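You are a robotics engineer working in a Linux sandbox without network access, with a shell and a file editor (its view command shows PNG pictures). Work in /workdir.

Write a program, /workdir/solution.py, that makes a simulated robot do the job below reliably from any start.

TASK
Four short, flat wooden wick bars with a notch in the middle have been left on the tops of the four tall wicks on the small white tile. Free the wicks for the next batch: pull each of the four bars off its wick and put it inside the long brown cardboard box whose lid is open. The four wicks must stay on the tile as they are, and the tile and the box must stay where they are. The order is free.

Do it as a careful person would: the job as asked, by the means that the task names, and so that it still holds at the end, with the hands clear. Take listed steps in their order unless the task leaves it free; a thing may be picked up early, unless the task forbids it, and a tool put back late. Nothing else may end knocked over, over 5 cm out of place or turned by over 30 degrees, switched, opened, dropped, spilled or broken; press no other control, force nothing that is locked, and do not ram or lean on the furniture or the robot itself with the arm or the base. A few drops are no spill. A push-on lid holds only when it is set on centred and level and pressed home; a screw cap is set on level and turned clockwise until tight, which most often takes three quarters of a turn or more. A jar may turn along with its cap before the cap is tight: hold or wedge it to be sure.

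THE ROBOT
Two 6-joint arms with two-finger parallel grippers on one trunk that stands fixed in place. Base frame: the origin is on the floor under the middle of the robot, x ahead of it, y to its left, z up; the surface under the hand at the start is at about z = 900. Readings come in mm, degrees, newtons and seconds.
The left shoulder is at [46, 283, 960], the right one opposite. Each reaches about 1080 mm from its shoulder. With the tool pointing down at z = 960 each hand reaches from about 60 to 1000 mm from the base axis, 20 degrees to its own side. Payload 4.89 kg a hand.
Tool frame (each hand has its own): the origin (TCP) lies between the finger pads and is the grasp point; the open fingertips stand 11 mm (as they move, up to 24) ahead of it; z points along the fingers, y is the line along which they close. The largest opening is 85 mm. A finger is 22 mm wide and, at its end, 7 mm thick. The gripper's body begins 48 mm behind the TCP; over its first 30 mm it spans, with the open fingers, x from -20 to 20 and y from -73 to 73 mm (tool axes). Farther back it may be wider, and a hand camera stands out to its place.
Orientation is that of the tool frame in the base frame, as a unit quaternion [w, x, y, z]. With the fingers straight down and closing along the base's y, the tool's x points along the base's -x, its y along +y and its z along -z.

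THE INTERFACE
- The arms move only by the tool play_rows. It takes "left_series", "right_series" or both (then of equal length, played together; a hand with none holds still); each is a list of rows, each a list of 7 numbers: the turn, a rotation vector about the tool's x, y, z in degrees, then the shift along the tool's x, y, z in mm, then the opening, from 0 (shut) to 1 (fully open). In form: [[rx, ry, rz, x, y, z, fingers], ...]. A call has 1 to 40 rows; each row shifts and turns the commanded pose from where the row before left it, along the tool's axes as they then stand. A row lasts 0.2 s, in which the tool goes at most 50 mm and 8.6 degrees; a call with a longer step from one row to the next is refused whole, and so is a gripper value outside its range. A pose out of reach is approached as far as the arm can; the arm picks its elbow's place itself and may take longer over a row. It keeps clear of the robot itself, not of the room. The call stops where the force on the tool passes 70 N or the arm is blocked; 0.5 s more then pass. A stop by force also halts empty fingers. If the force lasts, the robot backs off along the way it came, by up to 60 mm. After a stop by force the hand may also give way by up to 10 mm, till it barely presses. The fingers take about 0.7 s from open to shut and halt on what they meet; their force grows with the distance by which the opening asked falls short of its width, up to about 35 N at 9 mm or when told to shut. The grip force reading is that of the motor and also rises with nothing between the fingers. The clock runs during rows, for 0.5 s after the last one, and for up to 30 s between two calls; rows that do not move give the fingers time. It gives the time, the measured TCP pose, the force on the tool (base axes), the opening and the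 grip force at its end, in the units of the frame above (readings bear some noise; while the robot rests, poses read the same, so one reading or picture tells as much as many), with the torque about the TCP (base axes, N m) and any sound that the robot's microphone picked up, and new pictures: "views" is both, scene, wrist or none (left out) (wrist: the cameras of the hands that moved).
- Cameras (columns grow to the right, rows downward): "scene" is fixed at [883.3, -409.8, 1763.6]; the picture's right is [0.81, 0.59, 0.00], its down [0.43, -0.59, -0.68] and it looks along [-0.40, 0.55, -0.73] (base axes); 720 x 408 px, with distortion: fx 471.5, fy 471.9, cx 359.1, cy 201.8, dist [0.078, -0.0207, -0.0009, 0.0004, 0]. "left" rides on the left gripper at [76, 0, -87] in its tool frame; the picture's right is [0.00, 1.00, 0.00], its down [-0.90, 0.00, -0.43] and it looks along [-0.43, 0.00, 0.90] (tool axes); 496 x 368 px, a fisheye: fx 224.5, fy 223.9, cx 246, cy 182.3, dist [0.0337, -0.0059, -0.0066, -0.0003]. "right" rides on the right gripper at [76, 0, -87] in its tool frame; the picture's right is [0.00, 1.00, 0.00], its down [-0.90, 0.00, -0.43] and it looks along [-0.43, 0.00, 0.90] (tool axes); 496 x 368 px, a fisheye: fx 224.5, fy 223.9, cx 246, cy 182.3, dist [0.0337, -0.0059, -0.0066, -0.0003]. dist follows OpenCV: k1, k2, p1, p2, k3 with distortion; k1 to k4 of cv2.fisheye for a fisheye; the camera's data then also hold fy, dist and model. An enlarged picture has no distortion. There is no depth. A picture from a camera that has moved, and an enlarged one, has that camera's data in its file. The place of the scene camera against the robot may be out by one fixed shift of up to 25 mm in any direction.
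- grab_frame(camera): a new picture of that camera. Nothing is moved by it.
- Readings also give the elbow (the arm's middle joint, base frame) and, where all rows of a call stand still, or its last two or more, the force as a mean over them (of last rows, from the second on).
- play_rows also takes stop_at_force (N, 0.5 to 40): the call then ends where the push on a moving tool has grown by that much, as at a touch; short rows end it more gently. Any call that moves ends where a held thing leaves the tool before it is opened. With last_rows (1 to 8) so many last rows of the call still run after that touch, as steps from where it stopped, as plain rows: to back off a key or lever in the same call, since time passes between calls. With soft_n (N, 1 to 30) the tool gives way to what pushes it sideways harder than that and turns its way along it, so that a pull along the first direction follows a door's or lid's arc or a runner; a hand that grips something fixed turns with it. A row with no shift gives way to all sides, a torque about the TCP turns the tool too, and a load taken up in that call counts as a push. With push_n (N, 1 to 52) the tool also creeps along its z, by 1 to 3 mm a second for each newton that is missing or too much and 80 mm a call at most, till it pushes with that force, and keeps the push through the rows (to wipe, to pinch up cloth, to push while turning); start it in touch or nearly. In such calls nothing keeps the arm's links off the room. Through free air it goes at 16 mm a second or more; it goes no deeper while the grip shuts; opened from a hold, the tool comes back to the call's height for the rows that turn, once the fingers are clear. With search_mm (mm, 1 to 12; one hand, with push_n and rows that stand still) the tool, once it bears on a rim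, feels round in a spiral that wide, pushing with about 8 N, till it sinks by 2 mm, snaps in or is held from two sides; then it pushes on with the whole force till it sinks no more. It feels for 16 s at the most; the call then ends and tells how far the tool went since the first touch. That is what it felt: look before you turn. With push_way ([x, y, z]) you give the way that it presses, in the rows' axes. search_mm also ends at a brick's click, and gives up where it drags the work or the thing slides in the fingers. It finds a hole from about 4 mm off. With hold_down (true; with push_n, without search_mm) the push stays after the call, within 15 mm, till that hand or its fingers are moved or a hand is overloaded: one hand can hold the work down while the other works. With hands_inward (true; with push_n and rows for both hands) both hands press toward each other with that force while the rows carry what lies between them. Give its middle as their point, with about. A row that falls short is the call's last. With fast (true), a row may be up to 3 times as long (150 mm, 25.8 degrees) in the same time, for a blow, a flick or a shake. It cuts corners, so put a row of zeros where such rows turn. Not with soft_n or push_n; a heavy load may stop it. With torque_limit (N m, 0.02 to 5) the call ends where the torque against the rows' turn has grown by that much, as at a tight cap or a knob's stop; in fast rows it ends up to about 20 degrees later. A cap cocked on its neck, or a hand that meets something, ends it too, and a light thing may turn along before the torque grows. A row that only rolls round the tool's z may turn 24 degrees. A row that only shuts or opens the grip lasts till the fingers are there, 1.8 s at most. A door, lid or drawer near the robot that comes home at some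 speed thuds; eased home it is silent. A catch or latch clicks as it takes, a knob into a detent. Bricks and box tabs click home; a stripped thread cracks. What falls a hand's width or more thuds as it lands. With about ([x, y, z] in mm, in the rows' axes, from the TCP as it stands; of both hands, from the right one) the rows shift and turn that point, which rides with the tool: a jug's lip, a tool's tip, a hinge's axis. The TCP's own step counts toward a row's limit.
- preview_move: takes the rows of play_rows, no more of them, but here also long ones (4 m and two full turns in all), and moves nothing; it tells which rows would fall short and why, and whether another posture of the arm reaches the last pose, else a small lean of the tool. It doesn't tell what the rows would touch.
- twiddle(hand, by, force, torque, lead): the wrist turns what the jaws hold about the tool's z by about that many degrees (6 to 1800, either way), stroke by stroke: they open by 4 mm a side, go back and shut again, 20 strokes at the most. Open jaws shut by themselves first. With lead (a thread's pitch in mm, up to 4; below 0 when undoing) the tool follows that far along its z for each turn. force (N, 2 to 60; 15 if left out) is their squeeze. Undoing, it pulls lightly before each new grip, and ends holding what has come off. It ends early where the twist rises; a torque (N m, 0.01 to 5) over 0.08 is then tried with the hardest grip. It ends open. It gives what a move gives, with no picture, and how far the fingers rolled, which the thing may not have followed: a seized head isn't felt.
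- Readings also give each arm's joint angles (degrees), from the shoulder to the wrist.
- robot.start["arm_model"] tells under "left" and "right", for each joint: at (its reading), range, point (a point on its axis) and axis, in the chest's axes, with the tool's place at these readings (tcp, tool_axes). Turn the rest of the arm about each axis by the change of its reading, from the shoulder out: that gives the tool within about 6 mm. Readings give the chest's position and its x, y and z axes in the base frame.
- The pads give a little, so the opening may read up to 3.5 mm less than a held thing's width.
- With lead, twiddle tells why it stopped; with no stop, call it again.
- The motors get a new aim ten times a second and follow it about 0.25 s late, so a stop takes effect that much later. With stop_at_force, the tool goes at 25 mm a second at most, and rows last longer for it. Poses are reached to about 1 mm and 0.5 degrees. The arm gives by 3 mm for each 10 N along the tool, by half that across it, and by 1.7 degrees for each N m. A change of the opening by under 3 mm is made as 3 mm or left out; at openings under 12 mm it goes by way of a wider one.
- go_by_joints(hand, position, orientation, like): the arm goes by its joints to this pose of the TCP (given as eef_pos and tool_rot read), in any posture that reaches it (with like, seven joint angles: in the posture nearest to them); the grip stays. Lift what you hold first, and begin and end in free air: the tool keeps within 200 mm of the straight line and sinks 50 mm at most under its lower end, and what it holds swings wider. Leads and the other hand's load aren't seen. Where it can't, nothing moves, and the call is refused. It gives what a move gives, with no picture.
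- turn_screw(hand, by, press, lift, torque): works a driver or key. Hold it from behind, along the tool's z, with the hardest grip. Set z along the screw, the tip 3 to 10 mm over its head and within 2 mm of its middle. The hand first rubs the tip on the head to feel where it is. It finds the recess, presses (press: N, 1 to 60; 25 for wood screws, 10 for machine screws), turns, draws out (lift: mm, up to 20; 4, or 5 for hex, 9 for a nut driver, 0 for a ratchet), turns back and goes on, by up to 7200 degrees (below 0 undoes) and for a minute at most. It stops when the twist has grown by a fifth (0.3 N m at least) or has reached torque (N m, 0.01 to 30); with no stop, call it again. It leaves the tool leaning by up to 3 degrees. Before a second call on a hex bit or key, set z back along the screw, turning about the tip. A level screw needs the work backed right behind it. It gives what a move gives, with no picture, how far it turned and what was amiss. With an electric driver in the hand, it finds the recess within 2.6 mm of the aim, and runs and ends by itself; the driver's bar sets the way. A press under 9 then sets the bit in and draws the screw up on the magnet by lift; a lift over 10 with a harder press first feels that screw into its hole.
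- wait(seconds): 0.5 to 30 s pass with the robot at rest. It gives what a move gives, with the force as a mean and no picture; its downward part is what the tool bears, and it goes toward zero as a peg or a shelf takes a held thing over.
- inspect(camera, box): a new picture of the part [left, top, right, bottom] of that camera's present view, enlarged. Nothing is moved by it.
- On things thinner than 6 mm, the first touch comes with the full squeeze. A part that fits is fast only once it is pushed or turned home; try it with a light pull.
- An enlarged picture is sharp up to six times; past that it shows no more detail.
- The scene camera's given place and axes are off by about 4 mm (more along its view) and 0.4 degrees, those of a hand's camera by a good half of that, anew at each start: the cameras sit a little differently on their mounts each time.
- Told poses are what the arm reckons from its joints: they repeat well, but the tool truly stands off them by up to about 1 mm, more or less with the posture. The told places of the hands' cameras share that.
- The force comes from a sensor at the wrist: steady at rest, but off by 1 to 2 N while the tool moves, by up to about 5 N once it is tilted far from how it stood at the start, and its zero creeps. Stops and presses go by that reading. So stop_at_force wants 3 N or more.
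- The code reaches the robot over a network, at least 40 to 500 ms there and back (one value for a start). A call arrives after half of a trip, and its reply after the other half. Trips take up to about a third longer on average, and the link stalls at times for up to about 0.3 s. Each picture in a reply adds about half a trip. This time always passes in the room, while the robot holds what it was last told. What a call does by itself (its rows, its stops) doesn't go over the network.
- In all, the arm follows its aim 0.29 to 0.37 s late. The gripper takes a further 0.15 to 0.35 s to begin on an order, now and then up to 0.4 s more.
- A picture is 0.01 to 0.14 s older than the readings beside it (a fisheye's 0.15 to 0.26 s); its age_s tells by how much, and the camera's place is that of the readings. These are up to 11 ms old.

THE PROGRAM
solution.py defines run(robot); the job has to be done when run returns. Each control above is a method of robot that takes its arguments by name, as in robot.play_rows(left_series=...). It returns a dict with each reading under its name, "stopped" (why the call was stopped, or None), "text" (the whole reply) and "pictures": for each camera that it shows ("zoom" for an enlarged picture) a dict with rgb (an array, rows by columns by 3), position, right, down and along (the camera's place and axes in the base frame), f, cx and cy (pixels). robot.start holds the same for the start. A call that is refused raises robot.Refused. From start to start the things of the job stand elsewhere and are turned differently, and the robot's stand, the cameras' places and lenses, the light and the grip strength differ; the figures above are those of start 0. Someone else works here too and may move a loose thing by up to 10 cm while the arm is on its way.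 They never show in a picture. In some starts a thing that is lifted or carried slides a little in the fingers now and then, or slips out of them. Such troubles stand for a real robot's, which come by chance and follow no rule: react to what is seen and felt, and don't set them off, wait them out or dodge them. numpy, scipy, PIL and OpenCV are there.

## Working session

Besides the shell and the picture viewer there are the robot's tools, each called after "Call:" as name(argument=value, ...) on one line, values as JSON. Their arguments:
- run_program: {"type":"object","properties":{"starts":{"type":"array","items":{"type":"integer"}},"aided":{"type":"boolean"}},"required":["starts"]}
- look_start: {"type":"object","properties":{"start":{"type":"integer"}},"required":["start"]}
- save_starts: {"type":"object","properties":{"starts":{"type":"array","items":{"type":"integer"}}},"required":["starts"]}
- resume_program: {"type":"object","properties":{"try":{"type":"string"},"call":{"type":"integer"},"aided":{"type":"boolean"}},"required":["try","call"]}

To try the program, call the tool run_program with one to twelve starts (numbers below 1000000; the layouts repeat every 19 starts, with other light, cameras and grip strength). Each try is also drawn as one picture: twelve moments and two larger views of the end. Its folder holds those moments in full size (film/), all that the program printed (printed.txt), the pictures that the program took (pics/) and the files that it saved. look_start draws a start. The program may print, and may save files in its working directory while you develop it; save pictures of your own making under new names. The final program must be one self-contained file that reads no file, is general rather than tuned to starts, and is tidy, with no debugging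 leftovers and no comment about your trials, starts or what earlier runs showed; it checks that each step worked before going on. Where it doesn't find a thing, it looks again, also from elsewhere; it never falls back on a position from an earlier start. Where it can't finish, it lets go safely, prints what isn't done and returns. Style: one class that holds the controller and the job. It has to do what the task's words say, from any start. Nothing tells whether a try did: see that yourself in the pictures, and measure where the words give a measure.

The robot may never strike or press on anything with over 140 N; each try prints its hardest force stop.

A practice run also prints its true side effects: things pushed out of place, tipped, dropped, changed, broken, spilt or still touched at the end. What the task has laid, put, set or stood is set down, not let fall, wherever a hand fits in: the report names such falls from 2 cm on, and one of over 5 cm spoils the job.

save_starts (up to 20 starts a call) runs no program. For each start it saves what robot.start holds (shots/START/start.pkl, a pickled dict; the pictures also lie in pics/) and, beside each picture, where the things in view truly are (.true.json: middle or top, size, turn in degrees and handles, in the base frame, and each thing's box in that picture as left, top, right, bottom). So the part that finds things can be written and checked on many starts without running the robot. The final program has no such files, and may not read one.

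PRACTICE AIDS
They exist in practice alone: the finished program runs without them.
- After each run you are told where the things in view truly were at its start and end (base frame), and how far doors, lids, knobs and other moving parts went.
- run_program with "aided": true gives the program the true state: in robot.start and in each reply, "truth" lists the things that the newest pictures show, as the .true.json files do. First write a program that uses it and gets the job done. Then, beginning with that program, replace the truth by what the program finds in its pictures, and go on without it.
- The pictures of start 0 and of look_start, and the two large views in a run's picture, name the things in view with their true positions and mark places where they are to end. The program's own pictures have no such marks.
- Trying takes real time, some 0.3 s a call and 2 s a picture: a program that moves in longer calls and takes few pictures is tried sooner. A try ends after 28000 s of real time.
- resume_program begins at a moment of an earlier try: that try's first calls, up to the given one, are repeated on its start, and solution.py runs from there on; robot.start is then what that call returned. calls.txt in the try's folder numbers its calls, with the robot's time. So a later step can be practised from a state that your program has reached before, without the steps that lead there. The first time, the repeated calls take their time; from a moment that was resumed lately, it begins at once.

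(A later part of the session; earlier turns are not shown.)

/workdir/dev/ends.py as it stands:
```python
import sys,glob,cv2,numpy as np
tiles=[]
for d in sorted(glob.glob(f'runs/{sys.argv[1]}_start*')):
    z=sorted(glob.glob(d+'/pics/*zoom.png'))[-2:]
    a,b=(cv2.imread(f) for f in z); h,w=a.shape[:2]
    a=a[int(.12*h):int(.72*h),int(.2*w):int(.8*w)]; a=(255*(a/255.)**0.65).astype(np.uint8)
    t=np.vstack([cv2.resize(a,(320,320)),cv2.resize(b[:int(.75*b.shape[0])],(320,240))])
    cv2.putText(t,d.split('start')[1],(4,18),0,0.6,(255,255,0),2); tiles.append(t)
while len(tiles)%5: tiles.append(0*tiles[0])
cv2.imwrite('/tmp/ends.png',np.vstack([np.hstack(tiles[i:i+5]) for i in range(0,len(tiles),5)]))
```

View /tmp/c.png

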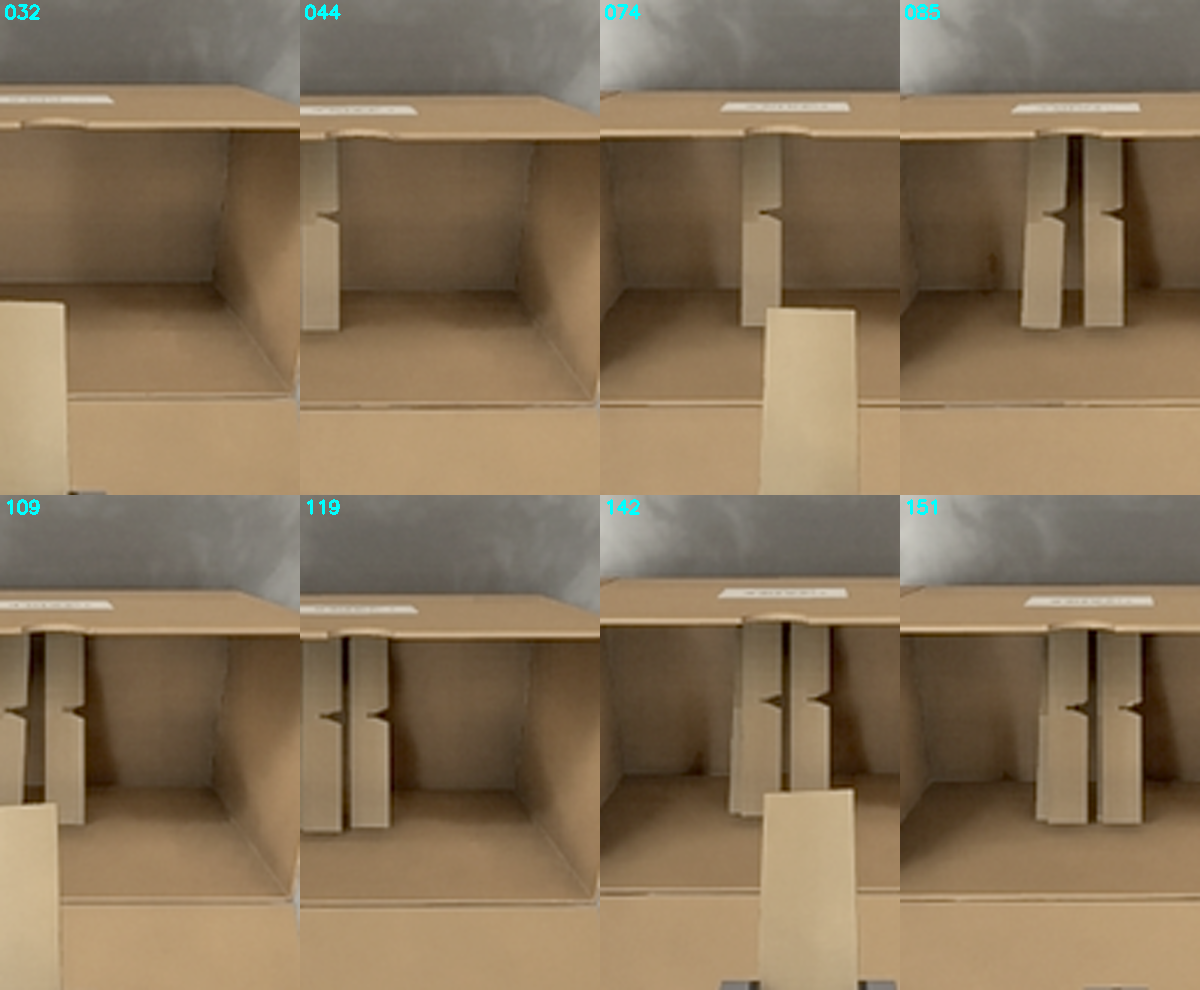

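Call:
run_program(starts=[1014,9509,143,76011,221,570013,52,2352,760035,55])

```text
start 1014: the program ran to its end; ended at 241 s after 111 calls; force stops 0; side effects: none; picture: runs/024_start1014/film.png
truly, at the start (base frame, mm): wooden wick bar middle [860.0, 11.0, 1058.0], turned -90.0 degrees; two-jar gift box middle [363.0, -84.0, 969.0], turned -173.0 degrees; wooden wick bar middle [921.0, 24.0, 1058.0], turned -90.0 degrees; wooden wick bar middle [865.0, 117.0, 1058.0], turned -90.0 degrees; wooden wick bar middle [915.0, 119.0, 1058.0], turned -90.0 degrees; two-jar gift box lid middle [373.0, -164.0, 1083.0], turned to 125.0 degrees (shut 0.0, open 125.0); candle snuffer middle [535.0, 210.0, 920.0], turned -90.0 degrees; snuffer bell middle [535.0, 90.0, 914.0], turned to 0.2 degrees (shut 0.0, open 85.0); small gift box lid middle [647.0, 325.0, 949.0], turned to -0.0 degrees (shut 0.0, open 125.0); lighter button middle [535.0, -58.0, 923.0], slid to -0.0 (shut 0.0, open 4.0); plastic wax spatula middle [625.0, 30.0, 906.0], turned -90.0 degrees; small gift box middle [650.0, 325.0, 924.0], turned -90.0 degrees; long candle lighter middle [535.0, -91.0, 910.0], turned -90.0 degrees; candle tin middle [712.0, 80.0, 918.0], turned -90.0 degrees
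truly, at the end (base frame, mm): wooden wick bar middle [345.0, -87.0, 935.0], turned 97.0 degrees; two-jar gift box middle [363.0, -84.0, 969.0], turned -173.0 degrees; wooden wick bar middle [350.0, -86.0, 939.0], turned 97.0 degrees; wooden wick bar middle [373.0, -83.0, 935.0], turned 97.0 degrees; wooden wick bar middle [375.0, -83.0, 939.0], turned 97.0 degrees; two-jar gift box lid middle [373.0, -164.0, 1083.0], turned to 125.0 degrees (shut 0.0, open 125.0); large star knob middle [776.0, -468.0, 1188.0], turned to 0.0 degrees (shut 0.0, open 180.0); boss head middle [806.0, -463.0, 1183.0], slid to 40.0 (shut 40.0, open 60.0); probe arm middle [797.0, -574.0, 1181.0], slid to 25.0 (shut 25.0, open 0.0); small star knob middle [833.0, -463.0, 1184.0], turned to 0.0 degrees (shut 0.0, open 180.0); glass jar middle [558.0, -560.0, 964.0], turned -90.0 degrees; temperature probe middle [797.0, -586.0, 1123.0], turned -90.0 degrees
truly, parts that move: two-jar gift box lid turns from 0 (shut) to 125 (open) degrees: 125 at the start, 125 to 125 on the way, 125 at the end; snuffer bell turns from 0 (shut) to 85 (open) degrees: 0.2 at the start, 0.2 to 0.2 on the way, 0.2 at the end; small gift box lid turns from 0 (shut) to 125 (open) degrees: -0 at the start, -0 to -0 on the way, -0 at the end; lighter button slides from 0 (shut) to 4 (open) mm: -0 at the start, -0 to -0 on the way, -0 at the end; large star knob turns from 0 (shut) to 180 (open) degrees: 0 at the start, 0 to 0 on the way, 0 at the end; boss head slides from 40 (shut) to 60 (open) mm: 40 at the start, 40 to 40 on the way, 40 at the end; probe arm slides from 25 (shut) to 0 (open) mm: 25 at the start, 25 to 25 on the way, 25 at the end; small star knob turns from 0 (shut) to 180 (open) degrees: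 0 at the start, 0 to 0 on the way, 0 at the end
4 of 4 bars were set in the box.

start 9509: the program ran to its end; ended at 261 s after 121 calls; force stops 0; side effects: none; picture: runs/024_start9509/film.png
truly, at the start (base frame, mm): wooden wick bar middle [810.0, 111.0, 1058.0], turned -90.0 degrees; two-jar gift box middle [328.0, -66.0, 969.0], turned -148.0 degrees; wooden wick bar middle [871.0, 124.0, 1058.0], turned -90.0 degrees; wooden wick bar middle [815.0, 217.0, 1058.0], turned -90.0 degrees; wooden wick bar middle [865.0, 219.0, 1058.0], turned -90.0 degrees; two-jar gift box lid middle [371.0, -134.0, 1083.0], turned to 125.0 degrees (shut 0.0, open 125.0); lighter button middle [485.0, 42.0, 923.0], slid to -0.0 (shut 0.0, open 4.0); gold jar lid middle [506.0, -238.0, 908.0], turned -90.0 degrees; long candle lighter middle [485.0, 9.0, 910.0], turned -90.0 degrees; snuffer bell middle [485.0, 190.0, 914.0], turned to 0.2 degrees (shut 0.0, open 85.0); plain jar candle middle [670.0, -130.0, 964.0], turned -90.0 degrees
truly, at the end (base frame, mm): wooden wick bar middle [310.0, -77.0, 935.0], turned 122.0 degrees; two-jar gift box middle [327.0, -67.0, 969.0], turned -148.0 degrees; wooden wick bar middle [312.0, -76.0, 940.0], turned 117.0 degrees; wooden wick bar middle [332.0, -64.0, 935.0], turned 122.0 degrees; wooden wick bar middle [334.0, -62.0, 939.0], turned 122.0 degrees; large star knob middle [726.0, -368.0, 1188.0], turned to 0.0 degrees (shut 0.0, open 180.0); probe arm middle [747.0, -474.0, 1181.0], slid to 25.0 (shut 25.0, open 0.0); boss head middle [756.0, -363.0, 1183.0], slid to 40.0 (shut 40.0, open 60.0); temperature probe middle [747.0, -486.0, 1123.0], turned -90.0 degrees; small star knob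 middle [783.0, -363.0, 1184.0], turned to 0.0 degrees (shut 0.0, open 180.0); two-jar gift box lid middle [369.0, -135.0, 1083.0], turned to 125.0 degrees (shut 0.0, open 125.0); glass jar middle [508.0, -460.0, 964.0], turned -90.0 degrees; probe cord middle [767.0, -377.0, 1088.0]; small gift box lid middle [597.0, 425.0, 949.0], turned to -0.0 degrees (shut 0.0, open 125.0); glass beaker middle [742.0, -507.0, 1059.0], turned -93.0 degrees; candle snuffer middle [485.0, 310.0, 920.0], turned -90.0 degrees
truly, parts that move: two-jar gift box lid turns from 0 (shut) to 125 (open) degrees: 125 at the start, 125 to 125 on the way, 125 at the end; lighter button slides from 0 (shut) to 4 (open) mm: -0 at the start, -0 to -0 on the way, -0 at the end; snuffer bell turns from 0 (shut) to 85 (open) degrees: 0.2 at the start, 0.2 to 0.2 on the way, 0.2 at the end; large star knob turns from 0 (shut) to 180 (open) degrees: 0 at the start, 0 to 0 on the way, 0 at the end; probe arm slides from 25 (shut) to 0 (open) mm: 25 at the start, 25 to 25 on the way, 25 at the end; boss head slides from 40 (shut) to 60 (open) mm: 40 at the start, 40 to 40 on the way, 40 at the end; small star knob turns from 0 (shut) to 180 (open) degrees: 0 at the start, 0 to 0 on the way, 0 at the end; tall gift box lid turns from 0 (shut) to 125 (open) degrees: -0 at the start, -0 to -0 on the way, -0 at the end
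4 of 4 bars were set in the box.

start 143: the program ran to its end; ended at 252 s after 125 calls; force stops 0; side effects: none; picture: runs/024_start143/film.png
truly, at the start (base frame, mm): wooden wick bar middle [810.0, 61.0, 1058.0], turned -90.0 degrees; two-jar gift box middle [337.0, 51.0, 969.0], turned 139.0 degrees; wooden wick bar middle [871.0, 74.0, 1058.0], turned -90.0 degrees; wooden wick bar middle [815.0, 167.0, 1058.0], turned -90.0 degrees; wooden wick bar middle [865.0, 169.0, 1058.0], turned -90.0 degrees; two-jar gift box lid middle [285.0, -10.0, 1083.0], turned to 125.0 degrees (shut 0.0, open 125.0); lighter button middle [485.0, -8.0, 923.0], slid to -0.0 (shut 0.0, open 4.0); small gift box lid middle [597.0, 375.0, 949.0], turned to -0.0 degrees (shut 0.0, open 125.0); long candle lighter middle [485.0, -41.0, 910.0], turned -90.0 degrees; candle snuffer middle [485.0, 260.0, 920.0], turned -90.0 degrees; small gift box middle [600.0, 375.0, 924.0], turned -90.0 degrees; gold jar lid middle [506.0, -288.0, 908.0], turned -90.0 degrees; snuffer bell middle [485.0, 140.0, 914.0], turned to 0.2 degrees (shut 0.0, open 85.0); plain jar candle middle [670.0, -180.0, 964.0], turned -90.0 degrees; plastic wax spatula middle [575.0, 80.0, 906.0], turned -90.0 degrees; candle tin middle [652.0, -12.0, 918.0], turned -90.0 degrees
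truly, at the end (base frame, mm): wooden wick bar middle [325.0, 60.0, 936.0], turned 46.0 degrees; two-jar gift box middle [334.0, 52.0, 969.0], turned 139.0 degrees; wooden wick bar middle [325.0, 60.0, 939.0], turned 49.0 degrees; wooden wick bar middle [344.0, 44.0, 935.0], turned 49.0 degrees; wooden wick bar middle [345.0, 43.0, 939.0], turned 49.0 degrees; large star knob middle [726.0, -418.0, 1188.0], turned to 0.0 degrees (shut 0.0, open 180.0); boss head middle [756.0, -413.0, 1183.0], slid to 40.0 (shut 40.0, open 60.0); probe arm middle [747.0, -524.0, 1181.0], slid to 25.0 (shut 25.0, open 0.0); small star knob middle [783.0, -413.0, 1184.0], turned to 0.0 degrees (shut 0.0, open 180.0); temperature probe middle [747.0, -536.0, 1123.0], turned -90.0 degrees; glass jar middle [508.0, -510.0, 964.0], turned -90.0 degrees; probe cord middle [767.0, -427.0, 1088.0]; small gift box lid middle [597.0, 375.0, 949.0], turned to -0.0 degrees (shut 0.0, open 125.0); gold jar lid middle [495.0, -380.0, 908.0], turned -90.0 degrees; glass beaker middle [742.0, -557.0, 1059.0], turned -93.0 degrees
truly, parts that move: two-jar gift box lid turns from 0 (shut) to 125 (open) degrees: 125 at the start, 125 to 125 on the way, 125 at the end; lighter button slides from 0 (shut) to 4 (open) mm: -0 at the start, -0 to -0 on the way, -0 at the end; small gift box lid turns from 0 (shut) to 125 (open) degrees: -0 at the start, -0 to -0 on the way, -0 at the end; snuffer bell turns from 0 (shut) to 85 (open) degrees: 0.2 at the start, 0.2 to 0.2 on the way, 0.2 at the end; large star knob turns from 0 (shut) to 180 (open) degrees: 0 at the start, 0 to 0 on the way, 0 at the end; boss head slides from 40 (shut) to 60 (open) mm: 40 at the start, 40 to 40 on the way, 40 at the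 end; probe arm slides from 25 (shut) to 0 (open) mm: 25 at the start, 25 to 25 on the way, 25 at the end; small star knob turns from 0 (shut) to 180 (open) degrees: 0 at the start, 0 to 0 on the way, 0 at the end
4 of 4 bars were set in the box.

start 76011: the program ran to its end; ended at 255 s after 111 calls; force stops 0; side effects: none; picture: runs/024_start76011/film.png
truly, at the start (base frame, mm): wooden wick bar middle [910.0, 161.0, 1058.0], turned -90.0 degrees; two-jar gift box middle [487.0, 120.0, 969.0], turned 87.0 degrees; wooden wick bar middle [971.0, 174.0, 1058.0], turned -90.0 degrees; wooden wick bar middle [915.0, 267.0, 1058.0], turned -90.0 degrees; wooden wick bar middle [965.0, 269.0, 1058.0], turned -90.0 degrees; two-jar gift box lid middle [407.0, 124.0, 1083.0], turned to 125.0 degrees (shut 0.0, open 125.0); lighter button middle [585.0, 92.0, 923.0], slid to -0.0 (shut 0.0, open 4.0); gold jar lid middle [606.0, -188.0, 908.0], turned -90.0 degrees
truly, at the end (base frame, mm): two-jar gift box middle [485.0, 123.0, 969.0], turned 88.0 degrees; wooden wick bar middle [486.0, 137.0, 939.0], turned -6.0 degrees; wooden wick bar middle [485.0, 109.0, 939.0], turned -2.0 degrees; two-jar gift box lid middle [405.0, 126.0, 1083.0], turned to 125.0 degrees (shut 0.0, open 125.0); large star knob middle [826.0, -318.0, 1188.0], turned to 0.0 degrees (shut 0.0, open 180.0); glass jar middle [608.0, -410.0, 964.0], turned -90.0 degrees; probe arm middle [847.0, -424.0, 1181.0], slid to 25.0 (shut 25.0, open 0.0)
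truly, parts that move: two-jar gift box lid turns from 0 (shut) to 125 (open) degrees: 125 at the start, 125 to 125 on the way, 125 at the end; lighter button slides from 0 (shut) to 4 (open) mm: -0 at the start, -0 to -0 on the way, -0 at the end; large star knob turns from 0 (shut) to 180 (open) degrees: 0 at the start, 0 to 0 on the way, 0 at the end; probe arm slides from 25 (shut) to 0 (open) mm: 25 at the start, 25 to 25 on the way, 25 at the end; snuffer bell turns from 0 (shut) to 85 (open) degrees: 0.2 at the start, 0.2 to 0.2 on the way, 0.2 at the end; tall gift box lid turns from 0 (shut) to 125 (open) degrees: -0 at the start, -0 to -0 on the way, -0 at the end; small gift box lid turns from 0 (shut) to 125 (open) degrees: -0 at the start, -0 to -0 on the way, -0 at the end
4 of 4 bars were set in the box.

start 221: the program ran to its end; ended at 254 s after 110 calls; force stops 0; side effects: none; picture: runs/024_start221/film.png
truly, at the start (base frame, mm): wooden wick bar middle [860.0, 111.0, 1058.0], turned -90.0 degrees; two-jar gift box middle [399.0, -46.0, 969.0], turned 66.0 degrees; wooden wick bar middle [921.0, 124.0, 1058.0], turned -90.0 degrees; wooden wick bar middle [865.0, 217.0, 1058.0], turned -90.0 degrees; wooden wick bar middle [915.0, 219.0, 1058.0], turned -90.0 degrees; two-jar gift box lid middle [325.0, -14.0, 1083.0], turned to 125.0 degrees (shut 0.0, open 125.0); lighter button middle [535.0, 42.0, 923.0], slid to -0.0 (shut 0.0, open 4.0); long candle lighter middle [535.0, 9.0, 910.0], turned -90.0 degrees; gold jar lid middle [556.0, -238.0, 908.0], turned -90.0 degrees; gold jar lid middle [545.0, -330.0, 908.0], turned -90.0 degrees; snuffer bell middle [535.0, 190.0, 914.0], turned to 0.2 degrees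 (shut 0.0, open 85.0); gold jar lid middle [635.0, -250.0, 908.0], turned -90.0 degrees; plain jar candle middle [720.0, -130.0, 964.0], turned -90.0 degrees
truly, at the end (base frame, mm): wooden wick bar middle [401.0, -36.0, 935.0], turned -24.0 degrees; two-jar gift box middle [397.0, -45.0, 969.0], turned 66.0 degrees; wooden wick bar middle [402.0, -34.0, 939.0], turned -24.0 degrees; wooden wick bar middle [392.0, -57.0, 935.0], turned -24.0 degrees; wooden wick bar middle [392.0, -55.0, 939.0], turned -24.0 degrees; large star knob middle [776.0, -368.0, 1188.0], turned to 0.0 degrees (shut 0.0, open 180.0); probe arm middle [797.0, -474.0, 1181.0], slid to 25.0 (shut 25.0, open 0.0); temperature probe middle [797.0, -486.0, 1123.0], turned -90.0 degrees; glass jar middle [558.0, -460.0, 964.0], turned -90.0 degrees
truly, parts that move: two-jar gift box lid turns from 0 (shut) to 125 (open) degrees: 125 at the start, 125 to 125 on the way, 125 at the end; lighter button slides from 0 (shut) to 4 (open) mm: -0 at the start, -0 to -0 on the way, -0 at the end; snuffer bell turns from 0 (shut) to 85 (open) degrees: 0.2 at the start, 0.2 to 0.2 on the way, 0.2 at the end; large star knob turns from 0 (shut) to 180 (open) degrees: 0 at the start, 0 to 0 on the way, 0 at the end; probe arm slides from 25 (shut) to 0 (open) mm: 25 at the start, 25 to 25 on the way, 25 at the end; boss head slides from 40 (shut) to 60 (open) mm: 40 at the start, 40 to 40 on the way, 40 at the end; small star knob turns from 0 (shut) to 180 (open) degrees: 0 at the start, 0 to 0 on the way, 0 at the end; tall gift box lid turns from 0 (shut) to 125 (open) degrees: -0 at the start, -0 to -0 on the way, -0 at the end
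4 of 4 bars were set in the box.

start 570013: the program ran to its end; ended at 221 s after 109 calls; force stops 0; side effects: none; picture: runs/024_start570013/film.png
truly, at the start (base frame, mm): wooden wick bar middle [810.0, -39.0, 1058.0], turned -90.0 degrees; two-jar gift box middle [329.0, -23.0, 969.0], turned -78.0 degrees; wooden wick bar middle [871.0, -26.0, 1058.0], turned -90.0 degrees; wooden wick bar middle [815.0, 67.0, 1058.0], turned -90.0 degrees; wooden wick bar middle [865.0, 69.0, 1058.0], turned -90.0 degrees; two-jar gift box lid middle [408.0, -6.0, 1083.0], turned to 125.0 degrees (shut 0.0, open 125.0); plain jar candle middle [670.0, -280.0, 964.0], turned -90.0 degrees; lighter button middle [485.0, -108.0, 923.0], slid to -0.0 (shut 0.0, open 4.0); gold jar lid middle [506.0, -388.0, 908.0], turned -90.0 degrees; long candle lighter middle [485.0, -141.0, 910.0], turned -90.0 degrees; gold jar lid middle [585.0, -400.0, 908.0], turned -90.0 degrees; candle tin middle [678.0, -175.0, 918.0], turned -90.0 degrees; boss head middle [756.0, -513.0, 1183.0], slid to 40.0 (shut 40.0, open 60.0); candle tin middle [652.0, -112.0, 918.0], turned -90.0 degrees; small star knob middle [783.0, -513.0, 1184.0], turned to 0.0 degrees (shut 0.0, open 180.0); gold jar lid middle [495.0, -480.0, 908.0], turned -90.0 degrees
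truly, at the end (base frame, mm): wooden wick bar middle [333.0, -41.0, 935.0], turned -168.0 degrees; two-jar gift box middle [329.0, -23.0, 969.0], turned -78.0 degrees; wooden wick bar middle [332.0, -35.0, 939.0], turned -167.0 degrees; wooden wick bar middle [327.0, -14.0, 935.0], turned -168.0 degrees; wooden wick bar middle [327.0, -12.0, 939.0], turned -167.0 degrees; large star knob middle [726.0, -518.0, 1188.0], turned to 0.0 degrees (shut 0.0, open 180.0); boss head middle [756.0, -513.0, 1183.0], slid to 40.0 (shut 40.0, open 60.0); small star knob middle [783.0, -513.0, 1184.0], turned to 0.0 degrees (shut 0.0, open 180.0); probe arm middle [747.0, -624.0, 1181.0], slid to 25.0 (shut 25.0, open 0.0); temperature probe middle [747.0, -636.0, 1123.0], turned -90.0 degrees; probe cord middle [767.0, -527.0, 1088.0]; gold jar lid middle [506.0, -388.0, 908.0], turned -90.0 degrees; gold jar lid middle [495.0, -480.0, 908.0], turned -90.0 degrees; glass jar middle [508.0, -610.0, 964.0], turned -90.0 degrees
truly, parts that move: two-jar gift box lid turns from 0 (shut) to 125 (open) degrees: 125 at the start, 125 to 125 on the way, 125 at the end; lighter button slides from 0 (shut) to 4 (open) mm: -0 at the start, -0 to -0 on the way, -0 at the end; boss head slides from 40 (shut) to 60 (open) mm: 40 at the start, 40 to 40 on the way, 40 at the end; small star knob turns from 0 (shut) to 180 (open) degrees: 0 at the start, 0 to 0 on the way, 0 at the end; probe arm slides from 25 (shut) to 0 (open) mm: 25 at the start, 25 to 25 on the way, 25 at the end; snuffer bell turns from 0 (shut) to 85 (open) degrees: 0.2 at the start, 0.2 to 0.2 on the way, 0.2 at the end; tall gift box lid turns from 0 (shut) to 125 (open) degrees: -0 at the start, -0 to -0 on the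 way, -0 at the end; small gift box lid turns from 0 (shut) to 125 (open) degrees: -0 at the start, -0 to -0 on the way, -0 at the end
4 of 4 bars were set in the box.

start 52: the program ran to its end; ended at 266 s after 117 calls; force stops 0; side effects: none; picture: runs/024_start52/film.png
truly, at the start (base frame, mm): wooden wick bar middle [810.0, 161.0, 1058.0], turned -90.0 degrees; two-jar gift box middle [321.0, -97.0, 969.0], turned -93.0 degrees; wooden wick bar middle [871.0, 174.0, 1058.0], turned -90.0 degrees; wooden wick bar middle [815.0, 267.0, 1058.0], turned -90.0 degrees; wooden wick bar middle [865.0, 269.0, 1058.0], turned -90.0 degrees; two-jar gift box lid middle [401.0, -102.0, 1083.0], turned to 125.0 degrees (shut 0.0, open 125.0); lighter button middle [485.0, 92.0, 923.0], slid to -0.0 (shut 0.0, open 4.0); gold jar lid middle [506.0, -188.0, 908.0], turned -90.0 degrees; long candle lighter middle [485.0, 59.0, 910.0], turned -90.0 degrees; plain jar candle middle [670.0, -80.0, 964.0], turned -90.0 degrees; gold jar lid middle [585.0, -200.0, 908.0], turned -90.0 degrees; snuffer bell middle [485.0, 240.0, 914.0], turned to 0.2 degrees (shut 0.0, open 85.0); large star knob middle [726.0, -318.0, 1188.0], turned to 0.0 degrees (shut 0.0, open 180.0); candle tin middle [652.0, 88.0, 918.0], turned -90.0 degrees; candle tin middle [678.0, 25.0, 918.0], turned -90.0 degrees; plastic wax spatula middle [575.0, 180.0, 906.0], turned -90.0 degrees
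truly, at the end (base frame, mm): wooden wick bar middle [321.0, -114.0, 935.0], turned 175.0 degrees; two-jar gift box middle [322.0, -97.0, 969.0], turned -93.0 degrees; wooden wick bar middle [321.0, -111.0, 939.0], turned 177.0 degrees; wooden wick bar middle [322.0, -86.0, 935.0], turned 177.0 degrees; wooden wick bar middle [322.0, -86.0, 939.0], turned 177.0 degrees; large star knob middle [726.0, -318.0, 1188.0], turned to 0.0 degrees (shut 0.0, open 180.0); probe arm middle [747.0, -424.0, 1181.0], slid to 25.0 (shut 25.0, open 0.0); temperature probe middle [747.0, -436.0, 1123.0], turned -90.0 degrees; boss head middle [756.0, -313.0, 1183.0], slid to 40.0 (shut 40.0, open 60.0); glass jar middle [508.0, -410.0, 964.0], turned -90.0 degrees; two-jar gift box lid middle [402.0, -102.0, 1083.0], turned to 125.0 degrees (shut 0.0, open 125.0); glass beaker middle [742.0, -457.0, 1059.0], turned -93.0 degrees; probe cord middle [767.0, -327.0, 1088.0]; small gift box lid middle [597.0, 475.0, 949.0], turned to -0.0 degrees (shut 0.0, open 125.0); sooty jar candle middle [553.0, -499.0, 961.0], turned -90.0 degrees; glass jar middle [506.0, -591.0, 964.0], turned -90.0 degrees
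truly, parts that move: two-jar gift box lid turns from 0 (shut) to 125 (open) degrees: 125 at the start, 125 to 125 on the way, 125 at the end; lighter button slides from 0 (shut) to 4 (open) mm: -0 at the start, -0 to -0 on the way, -0 at the end; snuffer bell turns from 0 (shut) to 85 (open) degrees: 0.2 at the start, 0.2 to 0.2 on the way, 0.2 at the end; large star knob turns from 0 (shut) to 180 (open) degrees: 0 at the start, 0 to 0 on the way, 0 at the end; probe arm slides from 25 (shut) to 0 (open) mm: 25 at the start, 25 to 25 on the way, 25 at the end; boss head slides from 40 (shut) to 60 (open) mm: 40 at the start, 40 to 40 on the way, 40 at the end; small star knob turns from 0 (shut) to 180 (open) degrees: 0 at the start, 0 to 0 on the way, 0 at the end; tall gift box lid turns from 0 (shut) to 125 (open) degrees: -0 at the start, -0 to -0 on the way, -0 at the end
4 of 4 bars were set in the box.

start 2352: the program ran to its end; ended at 263 s after 117 calls; force stops 0; side effects: none; picture: runs/024_start2352/film.png
truly, at the start (base frame, mm): wooden wick bar middle [810.0, 111.0, 1058.0], turned -90.0 degrees; two-jar gift box middle [360.0, -44.0, 969.0], turned 51.0 degrees; wooden wick bar middle [871.0, 124.0, 1058.0], turned -90.0 degrees; wooden wick bar middle [815.0, 217.0, 1058.0], turned -90.0 degrees; wooden wick bar middle [865.0, 219.0, 1058.0], turned -90.0 degrees; two-jar gift box lid middle [297.0, 6.0, 1083.0], turned to 125.0 degrees (shut 0.0, open 125.0); lighter button middle [485.0, 42.0, 923.0], slid to -0.0 (shut 0.0, open 4.0); long candle lighter middle [485.0, 9.0, 910.0], turned -90.0 degrees; snuffer bell middle [485.0, 190.0, 914.0], turned to 0.2 degrees (shut 0.0, open 85.0); gold jar lid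 middle [506.0, -238.0, 908.0], turned -90.0 degrees; plain jar candle middle [670.0, -130.0, 964.0], turned -90.0 degrees
truly, at the end (base frame, mm): wooden wick bar middle [369.0, -31.0, 935.0], turned -39.0 degrees; two-jar gift box middle [359.0, -43.0, 969.0], turned 51.0 degrees; wooden wick bar middle [367.0, -33.0, 940.0], turned -29.0 degrees; wooden wick bar middle [351.0, -53.0, 935.0], turned -37.0 degrees; wooden wick bar middle [353.0, -51.0, 939.0], turned -36.0 degrees; large star knob middle [726.0, -368.0, 1188.0], turned to 0.0 degrees (shut 0.0, open 180.0); probe arm middle [747.0, -474.0, 1181.0], slid to 25.0 (shut 25.0, open 0.0); boss head middle [756.0, -363.0, 1183.0], slid to 40.0 (shut 40.0, open 60.0); temperature probe middle [747.0, -486.0, 1123.0], turned -90.0 degrees; small star knob middle [783.0, -363.0, 1184.0], turned to 0.0 degrees (shut 0.0, open 180.0); glass jar middle [508.0, -460.0, 964.0], turned -90.0 degrees; probe cord middle [767.0, -377.0, 1088.0]; small gift box lid middle [597.0, 425.0, 949.0], turned to -0.0 degrees (shut 0.0, open 125.0); glass beaker middle [742.0, -507.0, 1059.0], turned -93.0 degrees; candle snuffer middle [485.0, 310.0, 920.0], turned -90.0 degrees; sooty jar candle middle [553.0, -549.0, 961.0], turned -90.0 degrees
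truly, parts that move: two-jar gift box lid turns from 0 (shut) to 125 (open) degrees: 125 at the start, 125 to 125 on the way, 125 at the end; lighter button slides from 0 (shut) to 4 (open) mm: -0 at the start, -0 to -0 on the way, -0 at the end; snuffer bell turns from 0 (shut) to 85 (open) degrees: 0.2 at the start, 0.2 to 0.2 on the way, 0.2 at the end; large star knob turns from 0 (shut) to 180 (open) degrees: 0 at the start, 0 to 0 on the way, 0 at the end; probe arm slides from 25 (shut) to 0 (open) mm: 25 at the start, 25 to 25 on the way, 25 at the end; boss head slides from 40 (shut) to 60 (open) mm: 40 at the start, 40 to 40 on the way, 40 at the end; small star knob turns from 0 (shut) to 180 (open) degrees: 0 at the start, 0 to 0 on the way, 0 at the end; tall gift box lid turns from 0 (shut) to 125 (open) degrees: -0 at the start, -0 to -0 on the way, -0 at the end
4 of 4 bars were set in the box.

start 760035: the program ran to its end; ended at 233 s after 115 calls; force stops 0; side effects: none; picture: runs/024_start760035/film.png
truly, at the start (base frame, mm): wooden wick bar middle [810.0, 61.0, 1058.0], turned -90.0 degrees; two-jar gift box middle [358.0, -5.0, 969.0], turned -119.0 degrees; wooden wick bar middle [871.0, 74.0, 1058.0], turned -90.0 degrees; wooden wick bar middle [815.0, 167.0, 1058.0], turned -90.0 degrees; wooden wick bar middle [865.0, 169.0, 1058.0], turned -90.0 degrees; two-jar gift box lid middle [429.0, -44.0, 1083.0], turned to 125.0 degrees (shut 0.0, open 125.0); lighter button middle [485.0, -8.0, 923.0], slid to -0.0 (shut 0.0, open 4.0); snuffer bell middle [485.0, 140.0, 914.0], turned to 0.2 degrees (shut 0.0, open 85.0); long candle lighter middle [485.0, -41.0, 910.0], turned -90.0 degrees; candle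 snuffer middle [485.0, 260.0, 920.0], turned -90.0 degrees; gold jar lid middle [506.0, -288.0, 908.0], turned -90.0 degrees
truly, at the end (base frame, mm): wooden wick bar middle [357.0, -15.0, 935.0], turned 152.0 degrees; two-jar gift box middle [361.0, -7.0, 969.0], turned -118.0 degrees; wooden wick bar middle [356.0, -16.0, 939.0], turned 151.0 degrees; wooden wick bar middle [367.0, 4.0, 935.0], turned 152.0 degrees; wooden wick bar middle [368.0, 5.0, 939.0], turned 152.0 degrees; large star knob middle [726.0, -418.0, 1188.0], turned to 0.0 degrees (shut 0.0, open 180.0); boss head middle [756.0, -413.0, 1183.0], slid to 40.0 (shut 40.0, open 60.0); probe arm middle [747.0, -524.0, 1181.0], slid to 25.0 (shut 25.0, open 0.0); small star knob middle [783.0, -413.0, 1184.0], turned to 0.0 degrees (shut 0.0, open 180.0); temperature probe middle [747.0, -536.0, 1123.0], turned -90.0 degrees; glass jar middle [508.0, -510.0, 964.0], turned -90.0 degrees; probe cord middle [767.0, -427.0, 1088.0]; small gift box lid middle [597.0, 375.0, 949.0], turned to -0.0 degrees (shut 0.0, open 125.0); gold jar lid middle [495.0, -380.0, 908.0], turned -90.0 degrees; glass beaker middle [742.0, -557.0, 1059.0], turned -93.0 degrees
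truly, parts that move: two-jar gift box lid turns from 0 (shut) to 125 (open) degrees: 125 at the start, 125 to 125 on the way, 125 at the end; lighter button slides from 0 (shut) to 4 (open) mm: -0 at the start, -0 to -0 on the way, -0 at the end; snuffer bell turns from 0 (shut) to 85 (open) degrees: 0.2 at the start, 0.2 to 0.2 on the way, 0.2 at the end; large star knob turns from 0 (shut) to 180 (open) degrees: 0 at the start, 0 to 0 on the way, 0 at the end; boss head slides from 40 (shut) to 60 (open) mm: 40 at the start, 40 to 40 on the way, 40 at the end; probe arm slides from 25 (shut) to 0 (open) mm: 25 at the start, 25 to 25 on the way, 25 at the end; small star knob turns from 0 (shut) to 180 (open) degrees: 0 at the start, 0 to 0 on the way, 0 at the end; tall gift box lid turns from 0 (shut) to 125 (open) degrees: -0 at the start, -0 to -0 on the way, -0 at the end
4 of 4 bars were set in the box.

start 55: the program ran to its end; ended at 262 s after 119 calls; force stops 0; side effects: none; picture: runs/024_start55/film.png
truly, at the start (base frame, mm): wooden wick bar middle [910.0, 61.0, 1058.0], turned -90.0 degrees; two-jar gift box middle [408.0, -91.0, 969.0], turned 118.0 degrees; wooden wick bar middle [971.0, 74.0, 1058.0], turned -90.0 degrees; wooden wick bar middle [915.0, 167.0, 1058.0], turned -90.0 degrees; wooden wick bar middle [965.0, 169.0, 1058.0], turned -90.0 degrees; two-jar gift box lid middle [337.0, -129.0, 1083.0], turned to 125.0 degrees (shut 0.0, open 125.0); candle snuffer middle [585.0, 260.0, 920.0], turned -90.0 degrees; snuffer bell middle [585.0, 140.0, 914.0], turned to 0.2 degrees (shut 0.0, open 85.0); small gift box lid middle [697.0, 375.0, 949.0], turned to -0.0 degrees (shut 0.0, open 125.0);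 small gift box middle [700.0, 375.0, 924.0], turned -90.0 degrees; plastic wax spatula middle [675.0, 80.0, 906.0], turned -90.0 degrees; long candle lighter middle [585.0, -41.0, 910.0], turned -90.0 degrees; lighter button middle [585.0, -8.0, 923.0], slid to -0.0 (shut 0.0, open 4.0); candle tin middle [762.0, 130.0, 918.0], turned -90.0 degrees
truly, at the end (base frame, mm): wooden wick bar middle [400.0, -77.0, 935.0], turned 28.0 degrees; two-jar gift box middle [407.0, -91.0, 969.0], turned 118.0 degrees; wooden wick bar middle [402.0, -81.0, 939.0], turned 27.0 degrees; wooden wick bar middle [412.0, -100.0, 935.0], turned 28.0 degrees; wooden wick bar middle [414.0, -103.0, 939.0], turned 28.0 degrees; two-jar gift box lid middle [336.0, -129.0, 1083.0], turned to 125.0 degrees (shut 0.0, open 125.0); large star knob middle [826.0, -418.0, 1188.0], turned to 0.0 degrees (shut 0.0, open 180.0); glass jar middle [608.0, -510.0, 964.0], turned -90.0 degrees; boss head middle [856.0, -413.0, 1183.0], slid to 40.0 (shut 40.0, open 60.0)
truly, parts that move: two-jar gift box lid turns from 0 (shut) to 125 (open) degrees: 125 at the start, 125 to 125 on the way, 125 at the end; snuffer bell turns from 0 (shut) to 85 (open) degrees: 0.2 at the start, 0.2 to 0.2 on the way, 0.2 at the end; small gift box lid turns from 0 (shut) to 125 (open) degrees: -0 at the start, -0 to -0 on the way, -0 at the end; lighter button slides from 0 (shut) to 4 (open) mm: -0 at the start, -0 to -0 on the way, -0 at the end; large star knob turns from 0 (shut) to 180 (open) degrees: 0 at the start, 0 to 0 on the way, 0 at the end; boss head slides from 40 (shut) to 60 (open) mm: 40 at the start, 40 to 40 on the way, 40 at the end; tall gift box lid turns from 0 (shut) to 125 (open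) degrees: -0 at the start, -0 to -0 on the way, -0 at the end
4 of 4 bars were set in the box.
```

```bash
cd /workdir && sed -i 's/int(.75\*b.shape\[0\])\],(320,240)/int(1*b.shape[0])],(320,240)/; s/b\[:int(1\*b.shape\[0\])\]/b[int(.35*b.shape[0]):int(.9*b.shape[0]),int(.2*b.shape[1]):int(.85*b.shape[1])]/' dev/ends.py && python dev/ends.py 024 && md5sum solution.py runs/024_start55/solution.py runs/023_start38/solution.py
```

```text
639d4e8061b3a569b0fc91def8770786  solution.py
639d4e8061b3a569b0fc91def8770786  runs/024_start55/solution.py
639d4e8061b3a569b0fc91def8770786  runs/023_start38/solution.py
```

View /tmp/ends.png

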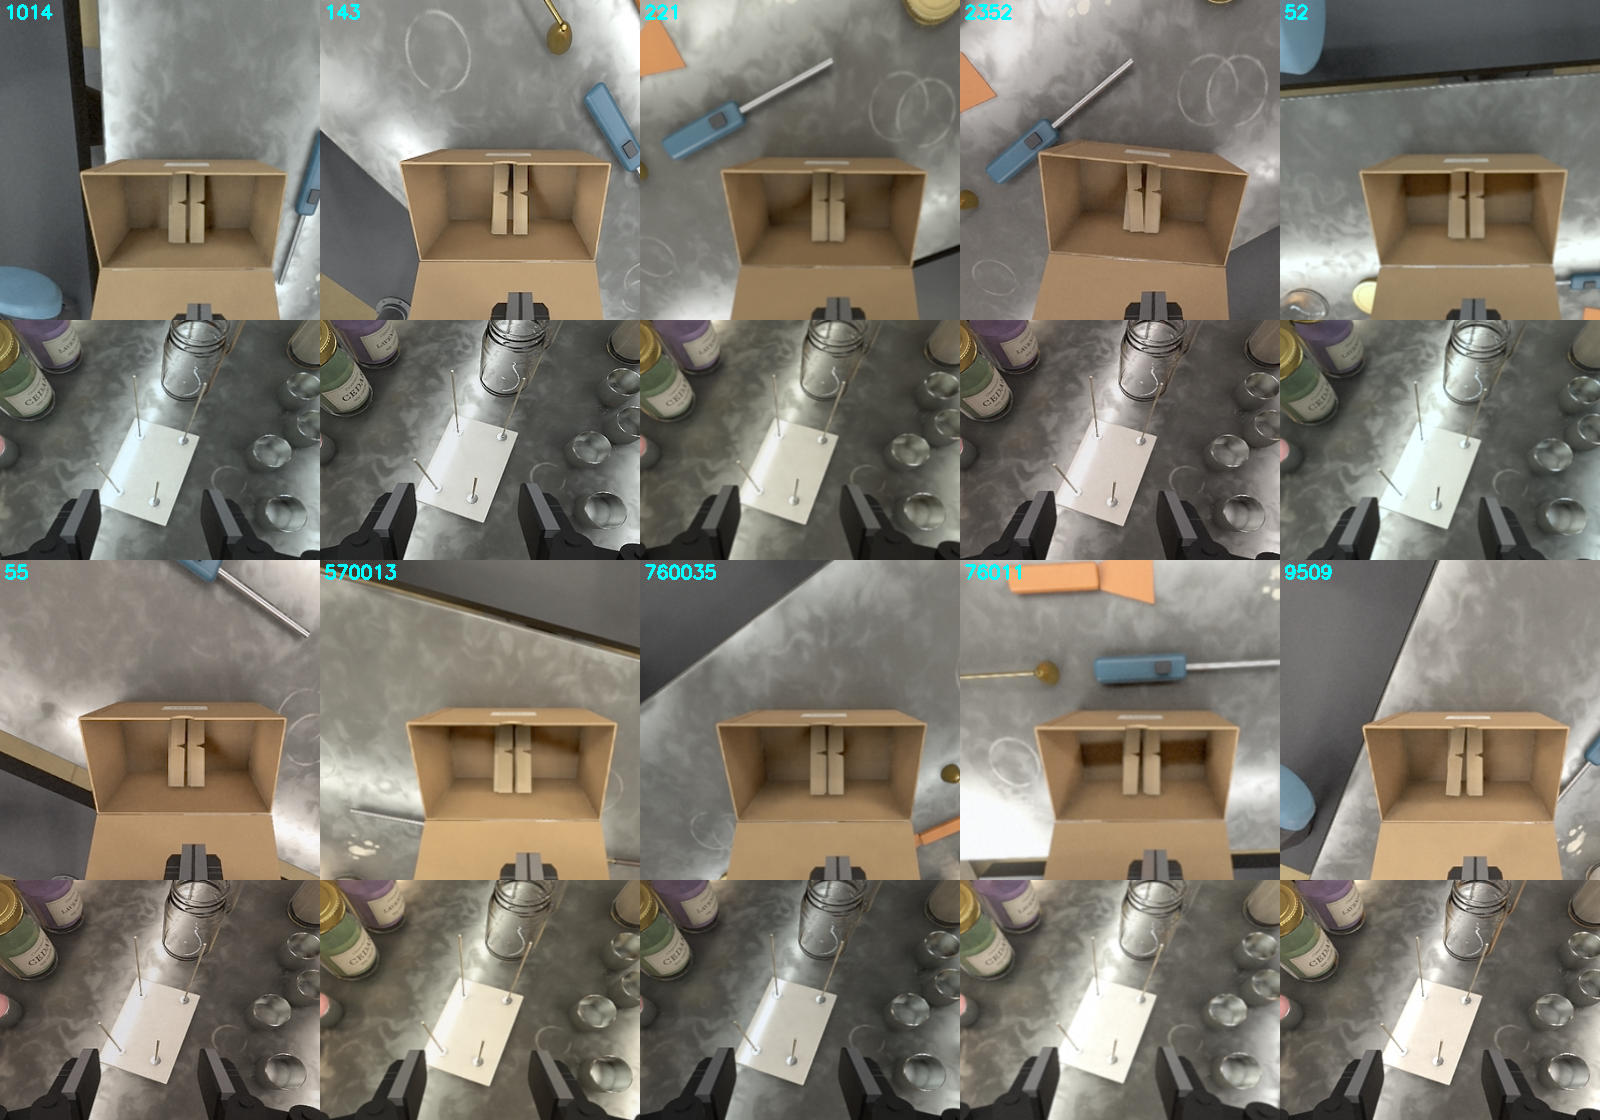

